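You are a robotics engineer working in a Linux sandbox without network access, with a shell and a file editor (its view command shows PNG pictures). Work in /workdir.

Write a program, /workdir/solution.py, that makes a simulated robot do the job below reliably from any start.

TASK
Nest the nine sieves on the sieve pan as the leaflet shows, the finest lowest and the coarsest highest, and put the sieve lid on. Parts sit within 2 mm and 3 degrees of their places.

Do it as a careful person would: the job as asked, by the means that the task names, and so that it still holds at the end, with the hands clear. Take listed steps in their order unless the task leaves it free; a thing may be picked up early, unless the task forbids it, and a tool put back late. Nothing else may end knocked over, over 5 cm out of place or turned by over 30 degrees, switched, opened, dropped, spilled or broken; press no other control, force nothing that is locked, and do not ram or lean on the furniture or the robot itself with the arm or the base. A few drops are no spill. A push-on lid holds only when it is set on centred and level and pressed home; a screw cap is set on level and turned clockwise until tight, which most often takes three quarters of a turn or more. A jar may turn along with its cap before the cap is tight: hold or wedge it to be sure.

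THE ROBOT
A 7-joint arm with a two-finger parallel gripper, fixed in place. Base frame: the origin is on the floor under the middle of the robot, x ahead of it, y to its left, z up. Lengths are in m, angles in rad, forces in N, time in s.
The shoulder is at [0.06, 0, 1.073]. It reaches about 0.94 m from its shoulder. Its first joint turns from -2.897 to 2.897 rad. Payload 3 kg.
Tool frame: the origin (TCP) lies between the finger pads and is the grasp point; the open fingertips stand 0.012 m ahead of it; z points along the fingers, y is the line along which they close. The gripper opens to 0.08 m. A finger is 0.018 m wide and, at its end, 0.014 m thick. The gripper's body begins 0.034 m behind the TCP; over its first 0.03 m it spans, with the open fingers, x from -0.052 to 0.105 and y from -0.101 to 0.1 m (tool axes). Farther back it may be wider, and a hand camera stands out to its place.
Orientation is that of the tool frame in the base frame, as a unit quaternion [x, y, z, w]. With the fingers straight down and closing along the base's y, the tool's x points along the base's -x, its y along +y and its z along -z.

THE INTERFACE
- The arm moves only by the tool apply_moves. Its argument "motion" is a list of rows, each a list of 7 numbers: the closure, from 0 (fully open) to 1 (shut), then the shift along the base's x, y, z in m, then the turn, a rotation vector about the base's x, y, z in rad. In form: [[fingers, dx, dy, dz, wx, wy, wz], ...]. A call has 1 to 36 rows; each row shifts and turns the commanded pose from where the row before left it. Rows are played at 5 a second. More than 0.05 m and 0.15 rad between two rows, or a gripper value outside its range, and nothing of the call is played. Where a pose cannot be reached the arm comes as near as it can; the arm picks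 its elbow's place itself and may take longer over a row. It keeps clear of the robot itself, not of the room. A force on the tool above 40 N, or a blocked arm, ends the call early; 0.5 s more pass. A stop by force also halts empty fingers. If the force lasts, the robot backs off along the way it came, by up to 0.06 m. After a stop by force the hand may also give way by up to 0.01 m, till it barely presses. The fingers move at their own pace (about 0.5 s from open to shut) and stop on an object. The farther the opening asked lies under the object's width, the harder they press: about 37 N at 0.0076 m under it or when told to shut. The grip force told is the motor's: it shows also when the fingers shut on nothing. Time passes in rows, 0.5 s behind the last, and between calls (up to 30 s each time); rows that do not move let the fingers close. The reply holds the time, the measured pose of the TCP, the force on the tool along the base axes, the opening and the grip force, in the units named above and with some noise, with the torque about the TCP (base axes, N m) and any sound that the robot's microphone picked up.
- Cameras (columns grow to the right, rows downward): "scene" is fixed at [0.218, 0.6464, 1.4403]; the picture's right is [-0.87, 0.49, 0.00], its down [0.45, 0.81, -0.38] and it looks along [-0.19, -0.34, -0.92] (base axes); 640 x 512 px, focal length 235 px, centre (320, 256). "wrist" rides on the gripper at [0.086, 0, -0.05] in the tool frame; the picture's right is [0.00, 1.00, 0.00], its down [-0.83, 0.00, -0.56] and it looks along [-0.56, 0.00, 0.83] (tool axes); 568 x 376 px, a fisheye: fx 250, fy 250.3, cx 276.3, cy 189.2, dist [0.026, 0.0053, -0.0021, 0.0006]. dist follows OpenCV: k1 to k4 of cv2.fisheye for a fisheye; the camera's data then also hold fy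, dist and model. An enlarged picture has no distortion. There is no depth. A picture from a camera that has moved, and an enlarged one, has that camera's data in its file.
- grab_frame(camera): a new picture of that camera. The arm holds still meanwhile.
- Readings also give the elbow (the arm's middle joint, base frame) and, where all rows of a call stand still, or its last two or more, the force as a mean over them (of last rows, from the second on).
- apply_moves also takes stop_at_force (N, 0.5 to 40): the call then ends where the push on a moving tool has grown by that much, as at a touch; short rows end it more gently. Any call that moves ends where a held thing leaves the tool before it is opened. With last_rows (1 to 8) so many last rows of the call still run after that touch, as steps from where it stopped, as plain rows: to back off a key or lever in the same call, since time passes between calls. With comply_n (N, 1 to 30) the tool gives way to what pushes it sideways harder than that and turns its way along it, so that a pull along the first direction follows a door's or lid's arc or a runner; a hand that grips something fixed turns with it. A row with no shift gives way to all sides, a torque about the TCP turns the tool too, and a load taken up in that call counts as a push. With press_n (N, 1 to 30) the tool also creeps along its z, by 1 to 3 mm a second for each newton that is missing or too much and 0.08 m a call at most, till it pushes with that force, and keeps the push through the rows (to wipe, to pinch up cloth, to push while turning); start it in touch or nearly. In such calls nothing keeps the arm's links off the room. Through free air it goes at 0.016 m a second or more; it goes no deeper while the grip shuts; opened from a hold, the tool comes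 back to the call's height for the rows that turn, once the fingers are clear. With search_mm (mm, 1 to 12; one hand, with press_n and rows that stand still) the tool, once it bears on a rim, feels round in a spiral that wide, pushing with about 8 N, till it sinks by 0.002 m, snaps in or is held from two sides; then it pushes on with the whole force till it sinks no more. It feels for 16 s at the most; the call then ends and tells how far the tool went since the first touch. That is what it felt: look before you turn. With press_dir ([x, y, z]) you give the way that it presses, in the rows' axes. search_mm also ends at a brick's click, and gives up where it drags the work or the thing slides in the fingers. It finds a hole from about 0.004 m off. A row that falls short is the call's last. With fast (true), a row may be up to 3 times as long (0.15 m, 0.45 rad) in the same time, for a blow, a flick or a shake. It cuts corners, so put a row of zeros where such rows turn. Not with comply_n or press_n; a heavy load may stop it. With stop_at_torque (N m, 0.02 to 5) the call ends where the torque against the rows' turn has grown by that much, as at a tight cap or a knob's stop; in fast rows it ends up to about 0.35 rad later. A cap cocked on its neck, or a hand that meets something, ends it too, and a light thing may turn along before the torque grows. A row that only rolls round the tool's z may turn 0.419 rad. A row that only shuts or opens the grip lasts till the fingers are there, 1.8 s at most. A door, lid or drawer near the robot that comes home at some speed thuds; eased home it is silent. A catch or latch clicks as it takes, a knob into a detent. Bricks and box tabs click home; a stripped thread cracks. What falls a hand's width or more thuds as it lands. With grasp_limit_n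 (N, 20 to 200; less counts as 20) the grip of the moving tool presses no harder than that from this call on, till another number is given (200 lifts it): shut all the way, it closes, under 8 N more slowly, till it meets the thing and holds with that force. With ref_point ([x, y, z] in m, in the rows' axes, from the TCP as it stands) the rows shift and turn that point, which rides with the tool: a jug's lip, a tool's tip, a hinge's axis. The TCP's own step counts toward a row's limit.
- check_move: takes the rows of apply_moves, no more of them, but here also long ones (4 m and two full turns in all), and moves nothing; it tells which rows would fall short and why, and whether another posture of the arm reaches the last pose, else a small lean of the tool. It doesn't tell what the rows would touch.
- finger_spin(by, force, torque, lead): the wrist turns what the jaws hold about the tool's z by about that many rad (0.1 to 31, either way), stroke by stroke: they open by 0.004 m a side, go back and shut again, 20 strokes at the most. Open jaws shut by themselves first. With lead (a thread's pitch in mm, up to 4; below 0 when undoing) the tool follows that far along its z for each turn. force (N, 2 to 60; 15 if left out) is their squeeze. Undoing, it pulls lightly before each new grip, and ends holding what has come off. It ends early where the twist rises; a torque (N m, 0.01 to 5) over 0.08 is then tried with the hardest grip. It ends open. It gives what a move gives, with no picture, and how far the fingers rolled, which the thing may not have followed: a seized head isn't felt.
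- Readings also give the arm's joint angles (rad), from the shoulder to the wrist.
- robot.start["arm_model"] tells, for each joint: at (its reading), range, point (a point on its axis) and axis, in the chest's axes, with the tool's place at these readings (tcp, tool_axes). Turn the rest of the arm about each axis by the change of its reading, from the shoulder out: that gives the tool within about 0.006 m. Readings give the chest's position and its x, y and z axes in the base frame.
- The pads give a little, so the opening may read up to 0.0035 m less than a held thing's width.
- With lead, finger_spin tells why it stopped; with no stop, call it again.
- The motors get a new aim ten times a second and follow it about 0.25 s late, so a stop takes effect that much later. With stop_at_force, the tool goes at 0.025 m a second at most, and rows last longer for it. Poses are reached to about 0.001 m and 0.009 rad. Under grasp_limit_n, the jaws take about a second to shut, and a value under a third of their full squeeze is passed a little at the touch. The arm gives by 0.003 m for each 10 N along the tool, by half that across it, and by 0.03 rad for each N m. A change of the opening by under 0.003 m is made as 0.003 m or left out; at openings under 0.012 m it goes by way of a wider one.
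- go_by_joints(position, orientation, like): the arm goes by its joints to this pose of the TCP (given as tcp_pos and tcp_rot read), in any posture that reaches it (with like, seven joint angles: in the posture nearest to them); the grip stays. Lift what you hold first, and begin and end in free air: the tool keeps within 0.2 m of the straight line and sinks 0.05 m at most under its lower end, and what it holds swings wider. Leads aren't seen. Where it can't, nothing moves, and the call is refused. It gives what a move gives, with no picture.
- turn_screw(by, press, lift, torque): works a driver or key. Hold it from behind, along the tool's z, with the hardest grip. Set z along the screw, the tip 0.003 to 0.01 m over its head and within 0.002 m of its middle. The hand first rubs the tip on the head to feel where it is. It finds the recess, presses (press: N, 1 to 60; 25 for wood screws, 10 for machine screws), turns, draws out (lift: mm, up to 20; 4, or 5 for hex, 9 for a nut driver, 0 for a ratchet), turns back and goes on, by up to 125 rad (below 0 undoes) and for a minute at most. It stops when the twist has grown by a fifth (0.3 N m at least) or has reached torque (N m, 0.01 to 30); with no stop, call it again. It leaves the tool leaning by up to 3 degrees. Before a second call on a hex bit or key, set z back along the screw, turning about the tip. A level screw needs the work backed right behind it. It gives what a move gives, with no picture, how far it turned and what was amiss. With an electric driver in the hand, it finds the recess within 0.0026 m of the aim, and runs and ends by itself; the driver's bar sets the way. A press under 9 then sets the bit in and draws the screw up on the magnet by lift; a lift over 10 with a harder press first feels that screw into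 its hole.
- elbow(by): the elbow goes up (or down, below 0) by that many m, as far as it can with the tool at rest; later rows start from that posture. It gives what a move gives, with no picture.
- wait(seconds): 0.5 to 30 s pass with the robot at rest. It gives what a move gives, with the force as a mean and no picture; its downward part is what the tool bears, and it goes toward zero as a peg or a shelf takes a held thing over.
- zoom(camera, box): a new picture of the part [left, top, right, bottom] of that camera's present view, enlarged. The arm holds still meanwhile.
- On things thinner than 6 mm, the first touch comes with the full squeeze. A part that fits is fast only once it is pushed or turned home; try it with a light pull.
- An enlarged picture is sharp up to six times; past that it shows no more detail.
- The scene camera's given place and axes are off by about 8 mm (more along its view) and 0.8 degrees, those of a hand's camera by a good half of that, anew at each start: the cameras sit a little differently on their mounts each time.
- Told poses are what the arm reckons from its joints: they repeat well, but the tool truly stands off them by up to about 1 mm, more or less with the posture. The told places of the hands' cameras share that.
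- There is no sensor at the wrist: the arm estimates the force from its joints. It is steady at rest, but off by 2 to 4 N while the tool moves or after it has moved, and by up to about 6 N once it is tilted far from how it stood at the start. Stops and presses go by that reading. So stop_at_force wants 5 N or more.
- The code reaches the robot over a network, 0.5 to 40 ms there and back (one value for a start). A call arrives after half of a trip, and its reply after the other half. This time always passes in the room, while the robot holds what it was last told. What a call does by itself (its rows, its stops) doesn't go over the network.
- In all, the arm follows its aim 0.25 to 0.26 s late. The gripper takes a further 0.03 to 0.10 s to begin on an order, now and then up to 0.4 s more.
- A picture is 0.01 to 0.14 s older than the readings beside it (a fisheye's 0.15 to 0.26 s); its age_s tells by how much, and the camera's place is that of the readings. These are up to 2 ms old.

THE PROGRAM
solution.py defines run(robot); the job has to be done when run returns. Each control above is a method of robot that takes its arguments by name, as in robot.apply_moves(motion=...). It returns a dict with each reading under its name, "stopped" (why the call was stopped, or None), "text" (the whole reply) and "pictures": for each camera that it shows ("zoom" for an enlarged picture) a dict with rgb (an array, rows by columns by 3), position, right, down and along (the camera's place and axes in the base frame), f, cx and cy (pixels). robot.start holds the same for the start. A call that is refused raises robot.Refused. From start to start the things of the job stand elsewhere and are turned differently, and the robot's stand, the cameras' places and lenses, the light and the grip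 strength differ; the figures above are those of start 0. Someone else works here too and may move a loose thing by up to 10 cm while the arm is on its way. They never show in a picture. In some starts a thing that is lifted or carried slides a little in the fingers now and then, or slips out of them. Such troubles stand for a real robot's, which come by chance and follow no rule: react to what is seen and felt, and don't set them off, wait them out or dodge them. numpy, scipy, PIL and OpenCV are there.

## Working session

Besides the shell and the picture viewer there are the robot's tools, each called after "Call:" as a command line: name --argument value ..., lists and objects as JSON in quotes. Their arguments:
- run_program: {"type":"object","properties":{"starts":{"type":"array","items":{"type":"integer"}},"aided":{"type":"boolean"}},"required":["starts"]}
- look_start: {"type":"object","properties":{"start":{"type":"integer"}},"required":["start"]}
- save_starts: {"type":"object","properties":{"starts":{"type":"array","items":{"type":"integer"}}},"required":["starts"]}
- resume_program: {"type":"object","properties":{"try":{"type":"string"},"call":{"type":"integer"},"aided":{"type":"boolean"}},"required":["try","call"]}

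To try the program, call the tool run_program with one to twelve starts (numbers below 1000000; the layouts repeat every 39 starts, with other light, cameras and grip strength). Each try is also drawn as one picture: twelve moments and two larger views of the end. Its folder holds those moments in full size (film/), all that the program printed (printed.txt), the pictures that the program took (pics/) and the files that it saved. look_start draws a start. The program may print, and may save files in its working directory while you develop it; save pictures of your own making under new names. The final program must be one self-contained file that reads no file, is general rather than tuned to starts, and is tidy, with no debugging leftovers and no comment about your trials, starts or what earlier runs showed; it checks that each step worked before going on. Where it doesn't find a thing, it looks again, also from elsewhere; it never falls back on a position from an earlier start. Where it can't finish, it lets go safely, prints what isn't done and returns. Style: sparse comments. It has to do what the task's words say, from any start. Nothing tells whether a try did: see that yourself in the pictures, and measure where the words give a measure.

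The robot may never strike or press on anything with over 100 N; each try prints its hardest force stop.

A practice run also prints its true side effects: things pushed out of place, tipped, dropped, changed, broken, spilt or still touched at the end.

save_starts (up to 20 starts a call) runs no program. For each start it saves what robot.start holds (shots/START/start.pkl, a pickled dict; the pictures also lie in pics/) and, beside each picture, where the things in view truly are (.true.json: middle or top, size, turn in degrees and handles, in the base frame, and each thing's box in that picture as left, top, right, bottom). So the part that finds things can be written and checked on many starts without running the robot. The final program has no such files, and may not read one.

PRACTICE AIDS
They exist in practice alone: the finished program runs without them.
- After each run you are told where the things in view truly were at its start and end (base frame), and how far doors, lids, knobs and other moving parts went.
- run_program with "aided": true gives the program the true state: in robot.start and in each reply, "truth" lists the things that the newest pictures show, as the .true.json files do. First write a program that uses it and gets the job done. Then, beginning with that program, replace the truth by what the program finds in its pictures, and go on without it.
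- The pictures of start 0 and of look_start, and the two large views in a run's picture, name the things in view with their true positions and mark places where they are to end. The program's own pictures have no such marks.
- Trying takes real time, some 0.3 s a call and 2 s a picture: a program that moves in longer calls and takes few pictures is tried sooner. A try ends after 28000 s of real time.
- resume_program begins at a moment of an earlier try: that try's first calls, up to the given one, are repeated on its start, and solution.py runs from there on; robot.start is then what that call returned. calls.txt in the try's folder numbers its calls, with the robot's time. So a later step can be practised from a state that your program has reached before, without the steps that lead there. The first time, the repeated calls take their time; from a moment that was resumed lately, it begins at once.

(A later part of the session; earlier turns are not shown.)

```bash
cd /workdir; cat src/p1b_sight.py src/p2_arm.py
```

```text
def from_above(view, middle, reach, height):
    """The picture as a map of the level plane at that height: colours, which cells show, and their places."""
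    places = grid(reach, CELL).reshape(2 * round(reach / CELL) + 1, -1, 3) + [middle[0], middle[1], height]
    pixels = view.project(places)
    shown = view.shows(pixels) & ((places - view.place) @ view.axes[:, 2] > 0)
    coarse = hidden(view, places[::4, ::4], view.covers).astype(np.uint8)
    shown &= cv2.resize(coarse, shown.shape[::-1], interpolation=cv2.INTER_NEAREST) == 0
    return view.sample(view.rgb, pixels), shown, places


def rim_scores(view, middle, reach, height):
    """A map of how much each place looks like the middle of a level circle of the parts' size."""
    colours, shown, places = from_above(view, middle, reach, height)
    colours = cv2.GaussianBlur(colours, (0, 0), 0.7)
    slope = (cv2.Sobel(colours, -1, 1, 0) + 1j * cv2.Sobel(colours, -1, 0, 1)) / 8
    way = ndimage.gaussian_filter((slope * slope).mean(2), 0.6)
    way *= shown / (ndimage.gaussian_filter((abs(slope) ** 2).mean(2), 0.6) + 9)
    around = grid(24 * CELL, CELL).reshape(49, 49, 3)
    ring = np.exp(-0.5 * ((span(around) - 39.5 * MM) / (1.3 * MM)) ** 2)
    ring = ring / ring.sum() * np.exp(2j * bearing(around))
    return sum(cv2.filter2D(side(way).astype(np.float32), -1, side(ring).astype(np.float32)) for side in (np.real, np.imag)), places


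def find_rims(views, middle, reach, heights, least):
    """Middles of the circles that the views show at any of the heights, the clearest first."""
    layers = [[rim_scores(view, middle, reach, height) for view in views] for height in heights]
    scores = np.array([np.mean([score for score, _ in layer], 0) for layer in layers])
    best = scores.max(0)
    peaks = (scores == cv2.dilate(best, np.ones((45, 45), np.uint8))) & (scores > least)
    return np.array([layer[0][1] for layer in layers])[peaks][np.argsort(-scores[peaks])]


def at_height(view, point, height):
    """The point on the same line of sight at that height."""
    return view.place + (point - view.place) * (height - view.place[2]) / (point[..., 2:] - view.place[2])


def recognise(view, point, bench):
    """The lid or the open rim that an enlarged view shows round that point, if any."""
    parts = [Part(name, at_height(view, point, bench + HEIGHT[name])) for name in ("pan", "lid")]
    rim, lid = (align(view, part, 7 * MM, 15 * MM) for part in parts)
    if len(Outline(view, parts[0]).rows) < 45 or max(rim, lid) < 0.55:
        return None
    return parts[int(lid > 0.6)]


def calibrate(mount, sightings, bench, bench_spread):
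    """Corrects the camera's mount from (view, part) pairs of parts on the bench, and returns the bench's height."""
    views, parts = zip(*sightings)
    _, first, owners = np.unique([part.name for part in parts], return_index=True, return_inverse=True)
    told_places, told_axes = np.array([v.told_place for v in views]), np.array([v.told_axes for v in views])
    stations = fclusterdata(told_places, 5 * MM, "distance") - 1
    seen = np.array([(part.top - view.place) @ view.axes for view, part in sightings])
    distances = np.linalg.norm(seen, axis=1, keepdims=True)
    rays = seen / distances
    close = (distances[:, 0] < 0.25) & [part.kind == "sieve" for part in parts]
    uprights = np.array([part.axes[:, 2] @ view.axes for view, part in sightings])[close]
    along = (0.3 * MM + 0.004 * distances) * [[1 if part.kind == "sieve" else 4] for part in parts]
    tops = np.array([[*parts[i].top[:2], bench + HEIGHT[parts[i].kind]] for i in first])[owners]
    guess = np.r_[mount / MM, np.zeros(1 + 2 * len(first) + 6 * (stations.max() + 1))]

    def errors(x):
        shifts, slips = x[7:7 + 2 * len(first)].reshape(-1, 2), x[7 + 2 * len(first):].reshape(-1, 6)
        sight = tops + np.c_[shifts[owners], np.full(len(parts), x[6])] * MM - told_places
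        sight = sight + slips[stations, :3] * MM + np.cross(slips[stations, 3:] * MM, sight)
        miss = (np.einsum("ni,nij->nj", sight, told_axes) - x[:3] * MM) @ turned(x[3:6] * MM) - seen
        depth = (miss * rays).sum(1, keepdims=True)
        miss = np.c_[(miss - depth * rays) / (0.3 * MM), depth / along]
        leans = np.einsum("nij,nj->ni", told_axes[close], uprights @ turned(x[3:6] * MM).T)[:, :2] / 0.002
        return np.r_[robust(np.r_[miss.ravel(), leans.ravel()], 1.4), (slips / [1, 1, 1, 2, 2, 2]).ravel(), x[:3] / 7, x[3:6] / 10, x[6] * MM / bench_spread]

    x = least_squares(errors, guess, xtol=1e-4).x
    mount[:] = x[:6] * MM
    return bench + x[6] * MM


def tall_points(views, middle, bench):
    """Points of things that stand higher than the sieves, by the parallax between views from one height."""
    maps = [from_above(view, middle, 0.9, bench + 0.1) for view in views]
    smooth = [cv2.GaussianBlur(colours, (0, 0), 0.7) for colours, _, _ in maps]
    details = [colours - cv2.GaussianBlur(colours, (0, 0), 4) for colours in smooth]
    parallaxes, costs = np.arange(-0.74, 1.8, 0.02), []
    for parallax in parallaxes:
        cost = 0
        for view, detail in zip(views[1:], details[1:]):
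            x, y, _ = (view.place - views[0].place) * parallax / CELL
            moved = cv2.warpAffine(detail, np.float32([[1, 0, x], [0, 1, y]]), detail.shape[:2])
            cost = cost + cv2.transform(cv2.absdiff(moved, details[0]), np.ones((1, 3)))
        costs.append(cv2.convertScaleAbs(cv2.blur(cost, (7, 7))[::2, ::2], alpha=2))
    best, least, rival = np.argmin(costs, 0), np.min(costs, 0), np.full(costs[0].shape, 255)
    for index, cost in enumerate(costs):
        rival = np.where(abs(best - index) > 4, np.minimum(rival, cost), rival)
    share = parallaxes[best] / (1 + parallaxes[best])
    shown, places = (layer[::2, ::2] for layer in maps[0][1:])
    points = places + (views[0].place - places) * share[..., None]
    sure = (rival > 1.35 * least + 12) & (points[..., 2] > bench + 0.05) & ndimage.binary_erosion(shown, iterations=2)
    patches, _ = ndimage.label(sure)
    return points[sure & (np.bincount(patches.ravel())[patches] >= 7)]


def unroll(view, part, depths, covers=()):
    """The side of the part that faces the camera: bearings a degree apart, colours, and which columns show."""
    towards = view.place - part.top
    angles = np.radians(np.round(np.degrees(bearing(towards))) + np.arange(-80, 81))
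    outwards = heading(angles) @ part.axes.T
    points = part.top + 39.8 * MM * outwards - np.reshape(depths, (-1, 1, 1)) * MM * part.axes[:, 2]
    pixels, facing = view.project(points), (unit(view.place - points[-1]) * outwards).sum(1)
    shown = (view.shows(pixels) & ~hidden(view, points, [*covers, *view.covers])).all(0)
    return angles, view.sample(view.rgb, pixels), facing * shown


def side_colour(view, part):
    """The colour of the part's side as a share of the bench's, and how well the view shows it."""
    _, colours, facing = unroll(view, part, BAND_DEPTH.get(part.kind, BAND_DEPTH["sieve"]) / MM + np.arange(-6, 7, 2))
    around = part.top - HEIGHT["sieve"] * UP + heading(np.linspace(0, 2 * np.pi, 90)) * [[[0.055]], [[0.065]]]
    pixels = view.project(around)
    bench = view.sample(view.rgb, pixels)[view.shows(pixels) & ~hidden(view, around, [*part.covers(), *view.covers])]
    if (facing > 0.1).sum() < 40 or len(bench) < 10:
        return np.zeros(3), 0.0
    bench = bench[bench.sum(1) >= np.median(bench.sum(1))].mean(0)
    side = colours[:, facing > max(0.1, 0.4 * facing.max())].reshape(-1, 3) / bench
    return np.median(side[side.min(1) <= np.median(side.min(1))], 0), facing.max()


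def colour_mismatch(colour, name):
    seen, expected = np.log(colour + 0.1), np.log(np.add(BANDS.get(name, METAL), 0.1))
    tint, expected_tint = seen - seen.mean(-1, keepdims=True), expected - expected.mean()
    strength = np.clip(tint @ expected_tint / max(expected_tint @ expected_tint, 1e-6), 0.6, 1.6)
    shade = np.log((colour.mean(-1) + 0.1) / np.exp(expected).mean())
    return np.hypot(np.linalg.norm(tint - strength[..., None] * expected_tint, axis=-1), 0.3 * shade)


def read_label(view, part, covers=()):
    """The bearing of a label on the part's side and how well the view shows it, or (None, 0)."""
    if part.kind not in ("sieve", "pan"):
        return None, 0.0
    angles, colours, facing = unroll(view, part, [6, 20.3, *np.arange(9, 17.5, 0.5)], covers)
    white, readable = colours.min(2), facing > READABLE
    if part.kind == "pan":
        # The pan's label hardly differs from the metal, so there its lettering counts.
        ground = np.minimum(white[0], white[1])
        mark, half = 1 - np.sort(white[2:], 0)[2] / np.maximum(ground, 1), 19.5
        mark = ndimage.grey_closing(mark, 11)
    else:
        inside, brightness = (np.sort(shade[2:], 0)[-3] for shade in (white, colours.max(2)))
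        mark, half = (inside - np.minimum(white[0], white[1])) / (brightness + 5), 21.0
    runs, _ = ndimage.label(readable & (mark > 0.14))
    sizes = np.bincount(runs[runs > 0], minlength=2)
    run = np.flatnonzero(runs == max(sizes.argmax(), 1))
    if len(run) < 9 or np.median(mark[run]) < 0.2:
        return None, 0.0
    level = np.median(mark[run]) / 2
    strong = run[mark[run] > level]
    ends = []
    for end, way in ((strong[0], -1), (strong[-1], 1)):
        while 2 < end < len(mark) - 3 and readable[end + way] and mark[end + way] > level:
            end += way
        if 2 < end < len(mark) - 3 and readable[end + 2 * way]:
            edge = end + way * (mark[end] - level) / (mark[end] - mark[end + way])
            ends.append((edge - way * half, facing[end]))
    if not ends or len(strong) > 2 * half + 5 or abs(ends[0][0] - ends[-1][0]) > 5:
        return None, 0.0
    middles, weights = np.transpose(ends)
    return angles[0] + np.radians(np.average(middles, weights=weights**2)), weights.sum() / 2


def name_sightings(sightings, names):
    """Tells by their colours which of the named parts the sighted rims are, and fits each in its view."""
    if len(sightings) < 2:
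        return []
    owners = fclusterdata([part.top[:2] for _, part in sightings], 0.04, "distance", method="average")
    groups = [[sighting for sighting, owner in zip(sightings, owners) if owner == index] for index in set(owners)]
    costs = np.ones((len(groups), len(names)))
    for cost, group in zip(costs, groups):
        lids = sum(part.kind == "lid" for _, part in group)
        colours, weights = zip(*[side_colour(view, part) for view, part in group])
        for column, name in enumerate(names):
            if name == "lid" and 2 * lids >= len(group):
                cost[column] = 0.1 / lids
            elif name != "lid" and 2 * lids < len(group) and any(weights):
                cost[column] = colour_mismatch(np.average(colours, 0, np.square(weights)), name) + 0.06 / len(group)
    named = []
    for row, column in zip(*linear_sum_assignment(np.minimum(costs, 0.3))):
        for view, rim in groups[row] if costs[row, column] < 0.3 else []:
            part = Part(names[column], rim.top)
            align(view, part, 3 * MM, 12 * MM)
            if fit([view], part, 15 * MM) > 0.5:
                named.append((view, part))
    return named


def merge_sightings(named, bench):
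    """The parts that stand on the bench, by name."""
    parts = {}
    for name in ORDER:
        height = bench + HEIGHT[kind_of(name)]
        group = [(view, part) for view, part in named if part.name == name and abs(part.top[2] - height) < 15 * MM]
        if group:
            parts[name] = Part(name, np.median([at_height(view, part.top, height) for view, part in group], 0))
            label, quality = max((read_label(view, part) for view, part in group), key=lambda reading: reading[1])
            parts[name].label = label if quality > 0.15 else None
    return parts


class Paint:
    """Where a view shows a sieve's colour, as a map of the bench."""

    def __init__(self, view, name, middle, bench):
        colours, shown, places = from_above(view, middle, 0.7, bench)
        colours /= np.median(colours[shown & (span(places - middle) < 0.25)], 0)
        mismatch = colour_mismatch(colours, name)
        painted = shown & (mismatch < 0.25)
        painted[painted] = mismatch[painted] <= np.min([colour_mismatch(colours[painted], other) for other in ORDER], 0)
        self.view, self.corner, self.places = view, places[0, 0].copy(), places[painted]
        self.map = cv2.GaussianBlur(painted.astype(np.float32), (0, 0), 0.7)

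    def agreement(self, middles, axes):
        """For bands with these middles and axes, how much of them shows the colour while their borders do not."""
        across = unit(np.cross(axes, self.view.place - middles))
        angles = np.radians(np.arange(-75, 76, 15))[:, None]
        outwards = np.cross(across, axes)[:, None] * np.cos(angles) + across[:, None] * np.sin(angles)
        ring = middles[:, None] + 39.8 * MM * outwards
        facing = np.maximum((unit(self.view.place - ring) * outwards).sum(-1), 0)
        places = [at_height(self.view, ring + offset * MM * axes[:, None], self.corner[2]) for offset in (-16, -7, 0, 7, 16)]
        rows = np.array([self.view.sample(self.map, (row - self.corner)[..., :2] / CELL) for row in places])
        return ((rows[1:-1].mean(0) * (1 - rows[::4].max(0)) - 0.2) * facing).mean(1)


def find_band(views, name, middle, floors):
    """A sieve that lies any way on one of the floors, found by a random search for its band of paint, or None."""
    paints, dice = [Paint(view, name, middle, floors[0]) for view in views], np.random.default_rng(0)
    poses, count = np.zeros((0, 6)), 10000
    for paint in [paint for paint in paints if len(paint.places)]:
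        tips = dice.choice([0.0, 0.4, 0.8, np.pi / 2], (count, 1))
        axes = heading(dice.uniform(0, 2 * np.pi, count)) * np.sin(tips) + UP * np.cos(tips)
        heights = dice.choice(floors, (count, 1)) + RADIUS * np.sin(tips) + HEIGHT["sieve"] / 2 * np.cos(tips)
        middles = at_height(paint.view, dice.choice(paint.places, count), heights)
        middles -= RADIUS * unit(np.cross(np.cross(axes, unit(paint.view.place - middles) + dice.normal(0, 0.3, (count, 3))), axes))
        poses = np.r_[poses, np.c_[middles, RADIUS * axes]]
    if not len(poses):
        return None
    for spread in np.geomspace(8 * MM, 0.7 * MM, 12):
        scores = np.mean([paint.agreement(poses[:, :3], unit(poses[:, 3:])) for paint in paints], 0)
        best = poses[np.argsort(-scores)[:100]]
        poses = np.r_[best, best.repeat(20, 0) + dice.normal(0, spread, (2000, 6))]
    axis = unit(best[0, 3:]) * np.sign(best[0, 5])
    log("  band", name, "score %.2f" % scores.max(), best[0, :3] / MM, axis)  #DBG
    part = Part(name, best[0, :3] + BAND_DEPTH["sieve"] * axis).but(lean=lean_of(axis))
    return part if scores.max() > 0.2 else None


def find_askew(name, guesses, bench):
    """The part, lying askew or upturned, at the likeliest of the (view, top) guesses, or None."""
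    best, most = None, 0.6
    for view, top in guesses:
        part, support = refind(view, Part(name, top), 12 * MM, bench, 1 * MM)
        colour, shown = side_colour(view, part)
        log("  odd rim", name, top / MM, part.kind, "sup %.2f" % support, part.top / MM, np.degrees(part.lean), "colour %.2f shown %.2f" % (colour_mismatch(colour, name), shown))  #DBG
        if support > most and (name == "lid" or shown and colour_mismatch(colour, name) < 0.25):
            best, most = part, support
        if most > 0.85:
            break
    return best


class Trouble(Exception):
    """A step did not work as planned."""


# A picture in which nothing can be fitted is a setback like any other.
MISHAPS = (Trouble, ValueError, IndexError, cv2.error)


def tool_axes(yaw, tilt=0.0):
    """Fingers down and the camera looking towards `yaw`; a positive tilt swings the fingers that way too."""
    return turned(yaw * UP) @ turned([0.0, -tilt, 0.0]) @ np.diag([-1.0, 1.0, -1.0])


def yaw_of(axes):
    return bearing(axes[..., 1]) - np.pi / 2


def turn_between(axes, other):
    return Rotation.from_matrix(other @ np.swapaxes(axes, -1, -2)).as_rotvec()


class Arm:
    def __init__(self, robot):
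        self.robot, self.reading = robot, robot.start
        self.model = {key: np.array(value) for key, value in robot.start["arm_model"].items()}
        self.chest = np.array(robot.start["chest position"])
        self.shoulder = self.chest + self.model["point"][1]
        self.opening = FULL_OPENING
        self.settled, self.gripping = True, False

    @property
    def position(self):
        return np.array(self.reading["tcp_pos"])

    @property
    def axes(self):
        return Rotation.from_quat(self.reading["tcp_rot"]).as_matrix()

    @property
    def joints(self):
        return np.array(self.reading["joint angles"])

    def forward(self, joints):
        """The tool's places and axes, and the joints' places and axes, for rows of joint angles."""
        model, count = self.model, len(joints)
        turn, shift = np.tile(np.eye(3), (count, 1, 1)), np.tile(self.chest, (count, 1))
        places, ways = [], []
        for point, axis, angles in zip(model["point"], model["axis"], (joints - model["at"]).T):
            places.append(turn @ point + shift)
            ways.append(turn @ axis)
            turn = turn @ Rotation.from_rotvec(angles[:, None] * axis).as_matrix()
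            shift = places[-1] - turn @ point
        return turn @ model["tcp"] + shift, turn @ model["tool_axes"].T, np.stack(places, 1), np.stack(ways, 1)

    def postures(self, positions, axes):
        """Elbow-up joint angles for the tool poses, and which of the poses are well within reach."""
        positions, axes = np.reshape(positions, (-1, 3)), np.reshape(axes, (-1, 3, 3))
        low, high = self.model["range"].T
        joints = np.tile([0.0, 0.4, 0.0, 1.9, 0.0, 0.8, 0.0], (len(positions), 1))
        joints[:, 0] = bearing(positions - self.shoulder)
        joints[:, 6] = wrap(joints[:, 0] - yaw_of(axes), (low[6] + high[6]) / 2 - np.pi)
        for _ in range(16):
            tool, frames, places, ways = self.forward(joints)
            miss = np.c_[positions - tool, 0.3 * turn_between(frames, axes)]
            slopes = np.concatenate([np.cross(ways, tool[:, None] - places), 0.3 * ways], 2)
            slopes[:, 2] = 0
            steps = np.linalg.solve(slopes @ slopes.swapaxes(1, 2) + 1e-4 * np.eye(7), slopes @ miss[..., None])
            joints += np.clip(steps[..., 0], -0.4, 0.4)
        within = ((joints > low + 0.12) & (joints < high - 0.12)).all(1) & (joints[:, 3] > LEAST_BEND)
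        return joints, within & (np.linalg.norm(miss, axis=1) < 0.5 * MM)

    def call(self, control, **arguments):
        try:
            self.reading = getattr(self.robot, control)(**arguments)
        except self.robot.Refused as refusal:
            raise Trouble(f"{control} was refused: {refusal}") from None
        self.settled = control == "wait"
        if self.gripping and self.reading["gripper_width"] < 0.8 * MM:
            self.gripping = False
            raise Trouble("the fingers have lost the part")
        return self.reading["stopped"]

    def settle(self):
        if not self.settled:
            self.call("wait", seconds=0.5)

    def swing(self, joints):
        """Goes to that posture by the joints."""
        position, axes = (x[0] for x in self.forward(joints[None])[:2])
        stop = self.call("go_by_joints", position=position.tolist(), like=joints.tolist(),
                         orientation=Rotation.from_matrix(axes).as_quat().tolist())
        if stop:
            raise Trouble(f"the arm stopped on its way: {stop}")

    def glide(self, position, axes=None, step=0.02, **limits):
        """Goes to that pose in a straight line and returns why it stopped early, if it did."""
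        way = np.r_[position - self.position, np.zeros(3) if axes is None else turn_between(self.axes, axes)]
        count = int(np.clip(np.ceil(max(np.linalg.norm(way[:3]) / step, np.linalg.norm(way[3:]) / 0.1)), 1, 36))
        return self.call("apply_moves", motion=[[self.closure, *(way / count).tolist()]] * count, **limits)

    @property
    def closure(self):
        return 1 - self.opening / FULL_OPENING

    def set_fingers(self, opening):
        self.opening, self.gripping = opening, False
        self.call("apply_moves", motion=[[self.closure, *[0.0] * 6]] * 2)

    def grip(self):
        self.set_fingers(0.0)
        if self.reading["gripper_width"] < 0.8 * MM:
            raise Trouble("the fingers shut on nothing")
        self.gripping = True


class Camera:
    """The wrist camera."""

    def __init__(self, arm):
        self.arm, self.mount = arm, np.zeros(6)
        self.first = View(arm.robot.start["pictures"]["wrist"])
        self.offset = (self.first.told_place - arm.position) @ arm.axes
        self.turn = arm.axes.T @ self.first.told_axes

    def expected(self, position, axes):
        """The view that the camera would have at that pose of the tool, without a new picture."""
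        view = copy.copy(self.first)
        view.mount, view.told_place, view.told_axes = self.mount, position + axes @ self.offset, axes @ self.turn
        view.covers = hand_covers(position, axes, self.arm.reading["gripper_width"])
        return view

    def take(self, points=None):
        """A picture from where the arm stands, enlarged round the points if any are given."""
        arm = self.arm
        arm.settle()
        expected = self.expected(arm.position, arm.axes)
        if points is None:
            picture = arm.robot.grab_frame(camera="wrist")["pictures"]["wrist"]
        else:
            pixels = expected.project(points)
            middle, half = (pixels.min(0) + pixels.max(0)) / 2, max(np.ptp(pixels, axis=0).max() / 2, 30)
            box = np.clip([middle - half, middle + half], 0, expected.size)
            if np.ptp(box, axis=0).min() < 20:
                raise Trouble("the camera does not face the part")
            picture = arm.robot.zoom(camera="wrist", box=box.astype(int).ravel().tolist())["pictures"]["zoom"]
        view = View(picture, self.mount)
        # The camera is fixed to the hand, so its place is reckoned from the tool's.
        view.told_place, view.covers = arm.position + view.told_axes @ self.turn.T @ self.offset, expected.covers
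        return view


def hand_covers(position, axes, opening):
    """Discs that stand for what the fingers and the gripper's body hide from the camera."""
    discs = [((0, y, -34), 35) for y in range(-90, 91, 15)]
    for z, outwards, radius in FINGER:
        discs += [((x, side * (opening / MM / 2 + outwards + 1), z), radius - 1) for side in (-1, 1) for x in (-3, 3)]
    return [(position + axes @ middle * MM, radius * MM) for middle, radius in discs]
```

```bash
cd /workdir; cat src/p3_room.py; sed -n 1,370p src/p4_job.py
```

```text
def hand_points():
    """Points on the outside of the gripper's body, the camera and the wrist, in the tool frame."""
    points = [90 * heading(np.linspace(0, 2 * np.pi, 24, endpoint=False)) - 125 * UP]
    for back, front, half_width in ((-32, 32, 102), (-52, 115, 26)):
        for z, spacing in ((-34, 16), (-90, 50)):
            xs, ys = (np.linspace(a, b, round((b - a) / spacing) + 1) for a, b in ((back, front), (-half_width, half_width)))
            points.append(np.stack(np.meshgrid(xs, ys, [z]), -1).reshape(-1, 3))
    return np.vstack(points) * MM


def gap_to_columns(points, columns):
    """Distances from the points to the nearest upright cylinder of the parts' radius, given by its top."""
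    apart = points[..., None, :] - np.reshape([*columns, [9.0, 9.0, 0.0]], (-1, 3))
    return np.hypot(np.maximum(span(apart) - RADIUS, 0), np.maximum(apart[..., 2], 0)).min(-1)


class Room:
    """What stands where, and how near the arm comes to it."""

    def __init__(self, arm):
        self.arm, self.hand = arm, hand_points()
        self.bench = BENCH_GUESS
        self.stack, self.loose = [], {}
        self.fixtures = cKDTree([[9.0, 9.0, 0.0]])

    def set_fixtures(self, points):
        """Takes the points that belong to no part as the tops of things that reach down to the bench."""
        for part in [*self.stack, *self.loose.values()]:
            points = points[(span(points - part.crown) > RADIUS + 12 * MM) | (points[:, 2] > part.crown[2] + 0.045)]
        cells = np.unique(np.round(points[span(points - self.arm.shoulder) > 0.25] / (8 * MM)), axis=0) * 8 * MM
        if len(cells):
            cells = cells[cKDTree(cells).query_ball_point(cells, 0.03, return_length=True) >= 12]
        columns = [cells[cells[:, 2] - drop > self.bench] - drop * UP for drop in np.arange(0, 0.5, 8 * MM)]
        self.fixtures = cKDTree(np.unique(np.round(np.vstack([*columns, [[9.0, 9.0, 0.0]]]), 4), axis=0))

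    def move_stack(self, shift):
        for part in self.stack:
            part.top = part.top + shift

    def columns(self, but=None):
        return [part.crown for part in [*self.stack[-1:], *self.loose.values()] if part.name != but]

    def gap(self, points, columns, reach=ROOMY):
        near = self.fixtures.query(points, distance_upper_bound=reach)[0]
        return np.minimum(near, gap_to_columns(points, columns))

    def clearance(self, joints, opening, columns, finger_columns=None, load=None, floor=0.0):
        """For each posture, the least gap between the arm, with any load, and the things round it."""
        tool, axes, places, ways = self.arm.forward(joints)

        def in_room(points):
            return tool[:, None] + points @ axes.swapaxes(1, 2)

        hand = in_room(self.hand if load is None else np.r_[self.hand, load])
        gaps = [self.gap(hand, columns), hand[..., 2] - self.bench - floor]
        fingers = in_room(np.array([[0, side * (opening + 2 * out * MM) / 2, z * MM] for z, out, _ in FINGER for side in (-1, 1)]))
        thickness = np.repeat([radius - 6 for *_, radius in FINGER], 2) * MM
        gaps.append(self.gap(fingers, columns if finger_columns is None else finger_columns, 2 * ROOMY) - thickness)
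        elbow, wrist, across = places[:, 3], places[:, 5], ways[:, 5]
        links = [tool - 0.2 * axes[..., 2], wrist + 0.05 * across, wrist - 0.05 * across]
        links = np.stack(links + [wrist + share * (elbow - wrist) for share in np.linspace(0, 1, 8)], 1)
        gaps.append(self.gap(links, columns, ROOMY + 0.07) - 0.07)
        return np.minimum(np.concatenate(gaps, 1).min(1), ROOMY)

    def route(self, goal, load=None):
        """The postures to pass on the way to the goal: the lowest way that is clear."""
        arm = self.arm
        ends = np.array([arm.joints, goal])
        places, axes, _, _ = arm.forward(ends)
        ways = [[goal]]
        for height in np.arange(places[:, 2].min() + 0.03, self.bench + 0.5, 0.03):
            over = [self.posture_over(place, frame, height) for place, frame in zip(places, axes)]
            needed = [via for via, place in zip(over, places) if height > place[2] + 0.01]
            ways += [[via, goal] for via in needed] + [[*needed, goal]] * (len(needed) == 2)
        clearance = partial(self.clearance, opening=arm.reading["gripper_width"], columns=self.columns(), load=load, floor=LOW_THINGS)
        wanted = min(20 * MM, *clearance(ends)) - 3 * MM
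        best = -1.0, None
        for way in ways:
            stops = [arm.joints, *way]
            path = np.vstack([np.linspace(a, b, int(abs(b - a).max() / 0.04) + 3) for a, b in zip(stops, stops[1:])])
            gaps = clearance(path)
            away = np.minimum(*(abs(path - end).max(1) for end in ends)) > 0.15
            if gaps.min() >= wanted and (gaps[away] >= 17 * MM).all():
                return way
            best = max(best, (gaps.min(), way), key=lambda entry: entry[0])
        if best[0] < min(wanted, TIGHT / 2):
            raise Trouble("there is no clear way for the arm")
        return best[1]

    def posture_over(self, place, axes, height):
        """A posture at that height over the tool's pose, else an upright one as near to it as the arm reaches."""
        back = np.r_[0, 0:0.3:0.02][:, None] * heading(bearing(self.arm.shoulder - place))
        frames = [axes] + [tool_axes(yaw_of(axes))] * (len(back) - 1)
        joints, reached = self.arm.postures([*place[:2], height] + back, frames)
        return joints[reached.argmax()]


def grasp_poses(part, grasps):
    """Tool places and axes for rows of (yaw, side, tilt).

    A sieve is pinched by its wall, an upturned one is taken across its skirt, and the lid by its knob.
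    """
    yaw, side, tilt = grasps.T
    offsets = np.zeros((len(grasps), 3))
    if part.kind == "sieve":
        offsets += 39.2 * MM * side[:, None] * heading(yaw + np.pi / 2) - GRIP_DEPTH * UP
    elif part.kind == "upturned":
        offsets[:, 2] = 12 * MM * np.cos(tilt) + 9 * MM * abs(np.sin(tilt)) - (SKIRT - 1 * MM)
    else:
        offsets[:, 2] = KNOB_HEIGHT - 2 * MM
    return part.top + offsets @ part.axes.T, part.axes @ np.array([tool_axes(yaw, tilt) for yaw, _, tilt in grasps])


def all_grasps(part, tilts=(0.0,)):
    sides = (-1, 1) if part.kind == "sieve" else (1,)
    return np.array([(yaw, side, tilt) for yaw in YAWS for side in sides for tilt in tilts])


def carried(part, positions, axes, top, spin):
    """Where tool poses that hold the part go when it is spun and set level at `top`."""
    turn = turned(spin * UP) @ part.axes.T
    return top + (positions - part.top) @ turn.T, turn @ axes


def limited(vector, length):
    return vector * min(1.0, length / max(np.linalg.norm(vector), 1e-9))


def half_turns(angle):
    """A sieve has a label on both sides, so half a turn makes no difference."""
    return wrap(2 * angle) / 2


class Job:
    def __init__(self, robot):
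        self.arm = Arm(robot)
        self.camera = Camera(self.arm)
        self.room = Room(self.arm)
        self.middle, self.area = None, None
        self.hold, self.origin = None, None
        self.sightings, self.leans, self.setbacks = [], [], []
        self.calibrated, self.in_doubt, self.interrupted = False, True, False

    # Moving

    @property
    def held(self):
        if self.hold is None:
            return None
        part, position, axes = self.hold
        turn = self.arm.axes @ axes.T
        return part.moved(turn, self.arm.position - turn @ position)

    def note_hold(self, part):
        self.hold = part, self.arm.position, self.arm.axes

    def go(self, position, axes):
        arm, held = self.arm, self.held
        joints, reached = arm.postures(position, axes)
        if not reached[0]:
            raise Trouble("a pose is out of reach")
        load = None if held is None else (held.hull() - arm.position) @ arm.axes
        for posture in self.room.route(joints[0], load):
            arm.swing(posture)

    def room_at(self, positions, axes, opening, columns, finger_columns=None):
        """The clearance of tool poses, and of those just above them; below zero where they are out of reach."""
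        joints, reached = self.arm.postures(np.r_[positions, positions + HOVER * UP], np.r_[axes, axes])
        gaps = np.full(len(joints), -1.0)
        gaps[reached] = self.room.clearance(joints[reached], opening, columns, finger_columns)
        return gaps.reshape(2, -1).min(0)

    def room_for(self, part, positions, axes, columns=None):
        """The clearance of tool poses that hold the part."""
        columns = self.room.columns(but=part.name) if columns is None else columns
        rim = [part.top - 4 * MM * UP] if part.kind == "sieve" else []
        beside = [column for column in columns if span(column - part.top) > RADIUS]
        return self.room_at(positions, axes, OPENING[part.kind], columns + rim, beside)

    def room_to_set(self, part, positions, axes, top, spin):
        return self.room_for(part.level_at(top), *carried(part, positions, axes, top, spin))

    # Finding things

    def find_work(self):
        """The middle of the place where the parts stand."""
        arm, rims = self.arm, np.zeros((0, 3))
        arm.glide([*arm.position[:2], self.overview], step=0.04)
        views = [View(picture) for picture in arm.robot.start["pictures"].values()]
        for turn in (0, -1, 1, -2, 2, None):
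            for view in views:
                rims = np.r_[rims, find_rims([view], arm.shoulder, 0.96, [self.room.bench + HEIGHT["sieve"]], 0.62)]
            rims = rims[span(rims - arm.shoulder) > 0.25]
            near = span(rims[:, None] - rims) < 0.4
            if len(rims) and near.sum(1).max() >= 6:
                group = rims[near[near.sum(1).argmax()]]
                return (group.mean(0) + (group.min(0) + group.max(0)) / 2) / 2
            if turn is not None:
                self.go(arm.shoulder * [1, 1, 0] + 0.4 * heading(0.8 * turn) + self.overview * UP, tool_axes(0.8 * turn))
                views = [self.camera.take()]
        raise Trouble("the sieves are nowhere to be seen")

    @property
    def overview(self):
        return self.room.bench + 0.46

    def survey(self):
        """Looks over the bench from three places and notes the stack, the loose parts and everything tall."""
        room = self.room
        spread = SPREADS[max(self.setbacks.count(len(room.stack)) - 1, 0) % len(SPREADS)]
        names = ORDER[len(room.stack):] if len(room.stack) > 1 else ORDER
        triples, rims, tops = [], [], []
        for station in STATIONS:
            triples.append(self.views_from(station, spread))
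            if "pan" not in names:
                self.find_stack(triples[-1])
            for top in room.stack[-1:]:
                tops.append(self.picture(np.r_[top.hull(0.02), top.hull(0.02) + PITCH * UP]))
            heights = [room.bench + HEIGHT[kind] for kind in ("sieve", "lid")]
            for point in find_rims(triples[-1], self.middle, 0.6, heights, 0.3)[:16]:
                if "pan" in names or span(point - room.stack[0].top) > RADIUS:
                    rims.append((self.picture(Part("pan", point).hull(0.025)), point))
        sightings = [(view, part) for view, point in rims if (part := recognise(view, point, room.bench))]
        if not self.calibrated:
            self.calibrate_roughly(sightings)
        self.sightings = name_sightings(sightings, names)
        room.loose = merge_sightings(self.sightings, room.bench)
        log("survey", len(sightings), "bench %.1f" % (room.bench / MM), "mount", self.camera.mount / MM, "missing", [n for n in names if n not in room.loose], "labels", sum(p.label is not None for p in room.loose.values()))  #DBG
        for name in names:
            if name not in ("pan", *room.loose) and self.calibrated:
                self.find_fallen(name, rims, tops, [views[0] for views in triples])
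        if "pan" in room.loose:
            room.stack.clear()
        room.set_fixtures(np.vstack([tall_points(views, self.middle, room.bench) for views in triples]))
        if self.area is None:
            if len(room.loose) < 8:
                raise Trouble("too few of the parts are to be seen")
            self.area = Delaunay([part.top[:2] for part in room.loose.values()])
        self.in_doubt = False

    def views_from(self, station, spread):
        """Three pictures from one height, at the station and a little to two sides of it."""
        arm, (back, aside, turn, tilt) = self.arm, station
        outwards, distance = bearing(self.middle - arm.shoulder), span(self.middle - arm.shoulder)
        place = arm.shoulder + np.clip(distance - back, 0.36, 0.58) * heading(outwards)
        place = (place + spread * aside * heading(outwards + np.pi / 2)) * [1, 1, 0] + self.overview * UP
        yaw, views = outwards + turn / spread, []
        self.go(place, tool_axes(yaw, tilt))
        for step in (heading(yaw + np.pi / 2), heading(yaw + np.pi), np.zeros(3)):
            arm.glide(place + 0.05 * step, tool_axes(yaw, tilt), 0.04)
            views.insert(0, self.picture())
        return views

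    def calibrate_roughly(self, sightings):
        """Corrects the camera's mount and the bench's height till the sightings agree with each other."""
        room = self.room
        for _ in range(2):
            rays = [(part.top - view.place) @ view.axes for view, part in sightings]
            named = name_sightings(sightings, ORDER)
            if len(named) >= 10:
                room.bench = calibrate(self.camera.mount, named, room.bench, 0.03)
            for (view, part), ray in zip(sightings, rays):
                part.top = at_height(view, view.place + view.axes @ ray, room.bench + HEIGHT[part.kind])
                align(view, part, 2 * MM)

    def find_fallen(self, name, rims, tops, views):
        """Looks for a part that lies askew or upturned on the bench, on the stack or on a sieve, or on its side."""
        room, height = self.room, HEIGHT[kind_of(name)]
        floors = [room.bench, room.bench + HEIGHT["sieve"] - SKIRT / 2]
        unexplained = [(view, point) for view, point in rims if gap_to_columns(point, room.columns()) > 0]
        guesses = [(view, at_height(view, point, floors[0] + height)) for view, point in unexplained]
        guesses += [(view, room.stack[-1].top + (height - SKIRT / 2) * UP) for view in tops]
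        part = find_askew(name, guesses, room.bench)
        if not part and name in BANDS:
            guesses = [(view, at_height(view, point, floors[1] + height)) for view, point in rims]
            part = find_band(views, name, self.middle, floors) or find_askew(name, guesses, room.bench)
        if part:
            room.loose[name] = part
            log("  fallen", name, part.kind, part.middle / MM, part.axes[:, 2], true_of(part))  #DBG

    def find_stack(self, views):
        """Follows the stack if the views show that it has been moved."""
        top = self.room.stack[-1]
        for point in sorted(find_rims(views, top.top, 0.16, [top.top[2]], 0.3)[:5], key=lambda point: span(point - top.top)):
            found = top.level_at(point)
            support = fit_level(self.picture(found.hull(0.02)), found, 7 * MM, 1 * MM)
            log("  find stack sup %.2f" % support, (found.top - top.top) / MM)  #DBG
            if support > 0.6 and abs(found.top[2] - top.top[2]) < 5 * MM:
                return self.room.move_stack((found.top - top.top) * [1, 1, 0])

    def find(self, name):
        if name not in self.room.loose:
            raise Trouble(f"{title(name)} is not to be seen")
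        return self.room.loose[name]

    def picture(self, points=None):
        view = self.camera.take(points)
        view.covers = view.covers + (self.held.covers() if self.hold else [])
        return view

    def measure(self, part):
        """Finds a loose part's pose anew in a close picture from where the arm stands."""
        reach = 7 * MM
        view = self.picture(part.hull(reach + 4 * MM))
        found, support = refind(view, part, reach, self.room.bench, 0.5 * MM if self.calibrated else 3 * MM)
        label, quality = read_label(view, found)
        log("  measure", part.name, found.kind, "sup %.2f" % support, "moved", (found.top - part.top) / MM, "lean", np.degrees(found.lean), "label", label is not None and "%.1f q %.2f" % (np.degrees(label), quality), dev_truth(found, label))  #DBG
        if support < 0.5:
            raise Trouble(f"{title(part.name)} is not where it was")
        part.kind, part.top, part.lean = found.kind, found.top, found.lean * (span(found.lean) > 0.03)
        if label is not None and (part.label is None or quality > 0.15):
            part.label = label
        return view, found

    def look(self, part, bearings):
        """Measures the part from a clear pose that faces its side at one of the bearings."""
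        options = [(b + np.pi + off, abs(off), back, rise) for b in bearings for off in np.radians(np.arange(-40, 41, 10))
                   for back in (0.03, 0.08, 0.13) for rise in (0.07, 0.12, 0.2, 0.3)]
        yaw, off, back, rise = np.transpose(options)
        positions = part.top - back[:, None] * heading(yaw) + rise[:, None] * UP
        axes = np.array([tool_axes(y) for y in yaw])
        joints, good = self.arm.postures(positions, axes)
        good[good] = self.room.clearance(joints[good], FULL_OPENING, self.room.columns()) > 2 * TIGHT
        if not good.any():
            return None
        ahead = back + self.camera.offset[0]
        facing = (ahead * np.cos(off + 0.35) - RADIUS) / np.hypot(ahead - RADIUS, rise + 0.06)
        best = np.argmax(np.minimum(facing, 0.45) - 0.5 * back - 0.02 * abs(joints - self.arm.joints).max(1) - 9 * ~good)
        self.go(positions[best], axes[best])
        return self.measure(part)

    def find_label(self, part):
        start = bearing(self.arm.shoulder - part.top)
        for turn in (0, 90, 45, 135) if part.kind == "sieve" else (0, 90, 270, 180, 45, 135, 225, 315):
            if part.label is None and part.kind != "upturned":
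                self.look(part, start + np.radians([turn, turn + 180] if part.kind == "sieve" else [turn]))

    def feel_bench(self, pan):
        """The bench's height, by a light touch on the pan's floor."""
        arm, axes = self.arm, self.axes_over(pan)
        floor = pan.top - (HEIGHT["pan"] - TOUCH_HEIGHT) * UP
        self.go(floor + (HOVER + 10 * MM) * UP, axes)
        self.measure(pan)
        floor[:2] = pan.top[:2]
        arm.set_fingers(0.0)
        arm.glide(floor + 12 * MM * UP, axes, 5 * MM, stop_at_force=9)
        heights = [np.inf]
        while len(heights) < 5 and arm.glide(floor - 12 * MM * UP, axes, 1 * MM, stop_at_force=6):
            arm.settle()
            heights.append(arm.position[2])
            log("  touch %.1f" % (heights[-1] / MM), arm.reading["contact_force"])  #DBG
            if abs(heights[-1] - heights[-2]) < 1 * MM and heights[-1] < floor[2] + 11 * MM:
                arm.glide(floor + (HOVER + 10 * MM) * UP, axes)
                arm.set_fingers(FULL_OPENING)
                return np.mean(heights[-2:]) - TOUCH_HEIGHT
            arm.glide(arm.position + 5 * MM * UP, axes)
        raise Trouble("the pan's floor is not where it seemed")

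    def axes_over(self, part):
        """The roomiest way for the tool to stand over the middle of the part."""
        yaws = yaw_of(self.arm.axes) + np.radians(sorted(range(-180, 180, 15), key=abs))
        axes = np.array([tool_axes(yaw) for yaw in yaws])
        gaps = self.room_for(part, np.tile(part.top, (len(axes), 1)), axes)
        if gaps.max() < TIGHT / 2:
            raise Trouble(f"there is no room over {title(part.name)}")
        return axes[np.minimum(gaps, 2 * TIGHT).argmax()]

    def calibrate(self):
        """Ties the camera to the fingers: feels the bench, and looks at one sieve from all round."""
        room = self.room
        bench = self.feel_bench(self.find("pan"))
        sieves = [part for part in room.loose.values() if part.kind == "sieve" and part.name != "black"]
        sieve = min(sieves, key=lambda part: abs(span(part.top - self.arm.shoulder) - 0.52) + span(part.top - self.middle) / 2)
        close = [self.look(sieve, [bearing(self.arm.shoulder - sieve.top) + turn]) for turn in (-2.0, 0.0, 2.0)]
        close = [(view, part) for view, part in filter(None, close) if fit([view], part, 3 * MM, 0.05) > 0.5]
        calibrate(self.camera.mount, self.sightings + close, bench, 0.3 * MM)
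        for part in room.loose.values():
            part.top[2] = bench + HEIGHT[part.kind]
        room.bench, self.calibrated = bench, True
        log("calibrated bench %.1f" % (bench / MM), "mount", self.camera.mount / MM)  #DBG

    def begin_stack(self):
        pan = self.find("pan")
        self.find_label(pan)
        self.look(pan, [bearing(self.arm.shoulder - pan.top) if pan.label is None else pan.label])
        self.room.stack.append(self.room.loose.pop("pan"))

    # Planning

    def seat(self, part):
        """Where the part's top belongs on the stack: the play in each joint is used to keep over the pan."""
        pan, below = self.room.stack[0], self.room.stack[-1]
        return below.top + (HEIGHT[part.kind] - SKIRT) * UP + limited((pan.top - below.top) * [1, 1, 0], PLAY)

    def spins(self, part):
        """The turns that put the part's labels in line with the pan's."""
        label = self.room.stack[0].label
        if label is None or part.label is None:
            return np.radians(np.arange(-180, 180, 30))
        return half_turns(label - part.label) + np.array([0, np.pi])

    def grasp_for_stack(self, part):
        """The best upright grasp with which the part can go on the stack, or None."""
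        grasps = all_grasps(part)
        positions, axes = grasp_poses(part, grasps)
        there = np.max([self.room_to_set(part, positions, axes, self.seat(part), spin) for spin in self.spins(part)], 0)
        gaps = np.minimum(self.room_for(part, positions, axes), there)
        merit = np.minimum(gaps, 20 * MM) - 0.5 * MM * abs(wrap(grasps[:, 0] - yaw_of(self.arm.axes)))
        if part.label is not None:
            towards = bearing(positions + axes @ self.camera.offset - part.top)
            merit -= 8 * MM * np.clip(abs(half_turns(towards - part.label)), 0.2, 1.0)
        best = np.argmax(np.where(gaps >= TIGHT, merit, -1))
        log("  plan", part.name, "options", (gaps >= TIGHT).sum(), "gap %.0f" % (gaps[best] / MM), np.degrees(grasps[best, 0]), grasps[best, 1])  #DBG
        return grasps[best] if gaps[best] >= TIGHT else None

    def columns_at_turn(self, name):
        """What will stand about when it is that part's turn."""
        room, level = self.room, ORDER.index(name)
        top = room.stack[0].top + (level - 1) * PITCH * UP
        return [top, *[part.crown for other, part in room.loose.items() if ORDER.index(other) > level]]

    def ease_at_turn(self, part):
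        """How many upright grasps will have ample room when it is the part's turn."""
        gaps = self.room_for(part, *grasp_poses(part, all_grasps(part)), self.columns_at_turn(part.name))
        return np.mean(gaps >= 2 * TIGHT)

    def free_spots(self, part):
        """Free places among the parts where this one would be easy to take, the best first."""
        room = self.room
        spots = self.middle * [1, 1, 0] + grid(0.5, 0.02) + (room.bench + HEIGHT[part.kind]) * UP
        spots = spots[self.area.find_simplex(spots[:, :2]) >= 0]
        gaps = room.gap(spots - (HEIGHT[part.kind] - 5 * MM) * UP, room.columns(but=part.name), 0.1) - RADIUS
        spots, gaps = spots[gaps > 10 * MM], gaps[gaps > 10 * MM]
        merit = np.minimum(gaps, 0.04) + 0.3 * np.minimum(span(spots - room.stack[0].top), 0.25)
        merit -= 0.3 * np.maximum(abs(span(spots - self.arm.shoulder) - 0.52) - 0.1, 0) + 0.02 * span(spots - part.top)
        chosen = []
        for spot in spots[np.argsort(-merit)]:
            if len(chosen) < 10 and all(span(spot - other) > 0.05 for other in chosen):
                chosen.append(spot)
        ease = np.array([self.ease_at_turn(part.level_at(spot)) for spot in chosen])
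        return [(chosen[i], ease[i]) for i in np.argsort(-np.minimum(ease, 0.6), kind="stable")]

    def shift(self, part, least_ease=0.0):
        """Moves a part that is hard to get at to a free spot, if that can be done."""
        grasps = all_grasps(part, np.radians([0, -10, 10, -20, 20, -28, 28, -32, 32, -36, 36]))
        positions, axes = grasp_poses(part, grasps)
        gaps = self.room_for(part, positions, axes)
        merit = np.minimum(gaps, 16 * MM) - 10 * MM * abs(grasps[:, 2])
        order = [i for i in np.argsort(-merit)[:8] if gaps[i] >= TIGHT / 2]
        log("  shift", part.name, "gap %.0f" % (gaps[merit.argmax()] / MM), np.degrees(grasps[merit.argmax()]))  #DBG
        for spot, ease in self.free_spots(part) if order else []:
            for i in order if ease > least_ease else []:
                if max(self.room_to_set(part, positions[[i]], axes[[i]], spot, spin)[0] for spin in QUARTERS) >= TIGHT:
                    log("  to", spot, "ease %.2f" % ease)  #DBG
                    if self.pick(part, grasps[i]):
                        self.put_down(spot)
                    return True
        return False

    def make_room(self):
        """Moves away the parts that the stack would block, or that are out of easy reach, before it is too late."""
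        for name in ORDER[len(self.room.stack) + 1:]:
            part = self.room.loose.get(name)
            if part and not part.on_side and self.ease_at_turn(part) < 0.03:
                self.shift(part, 0.1)
```

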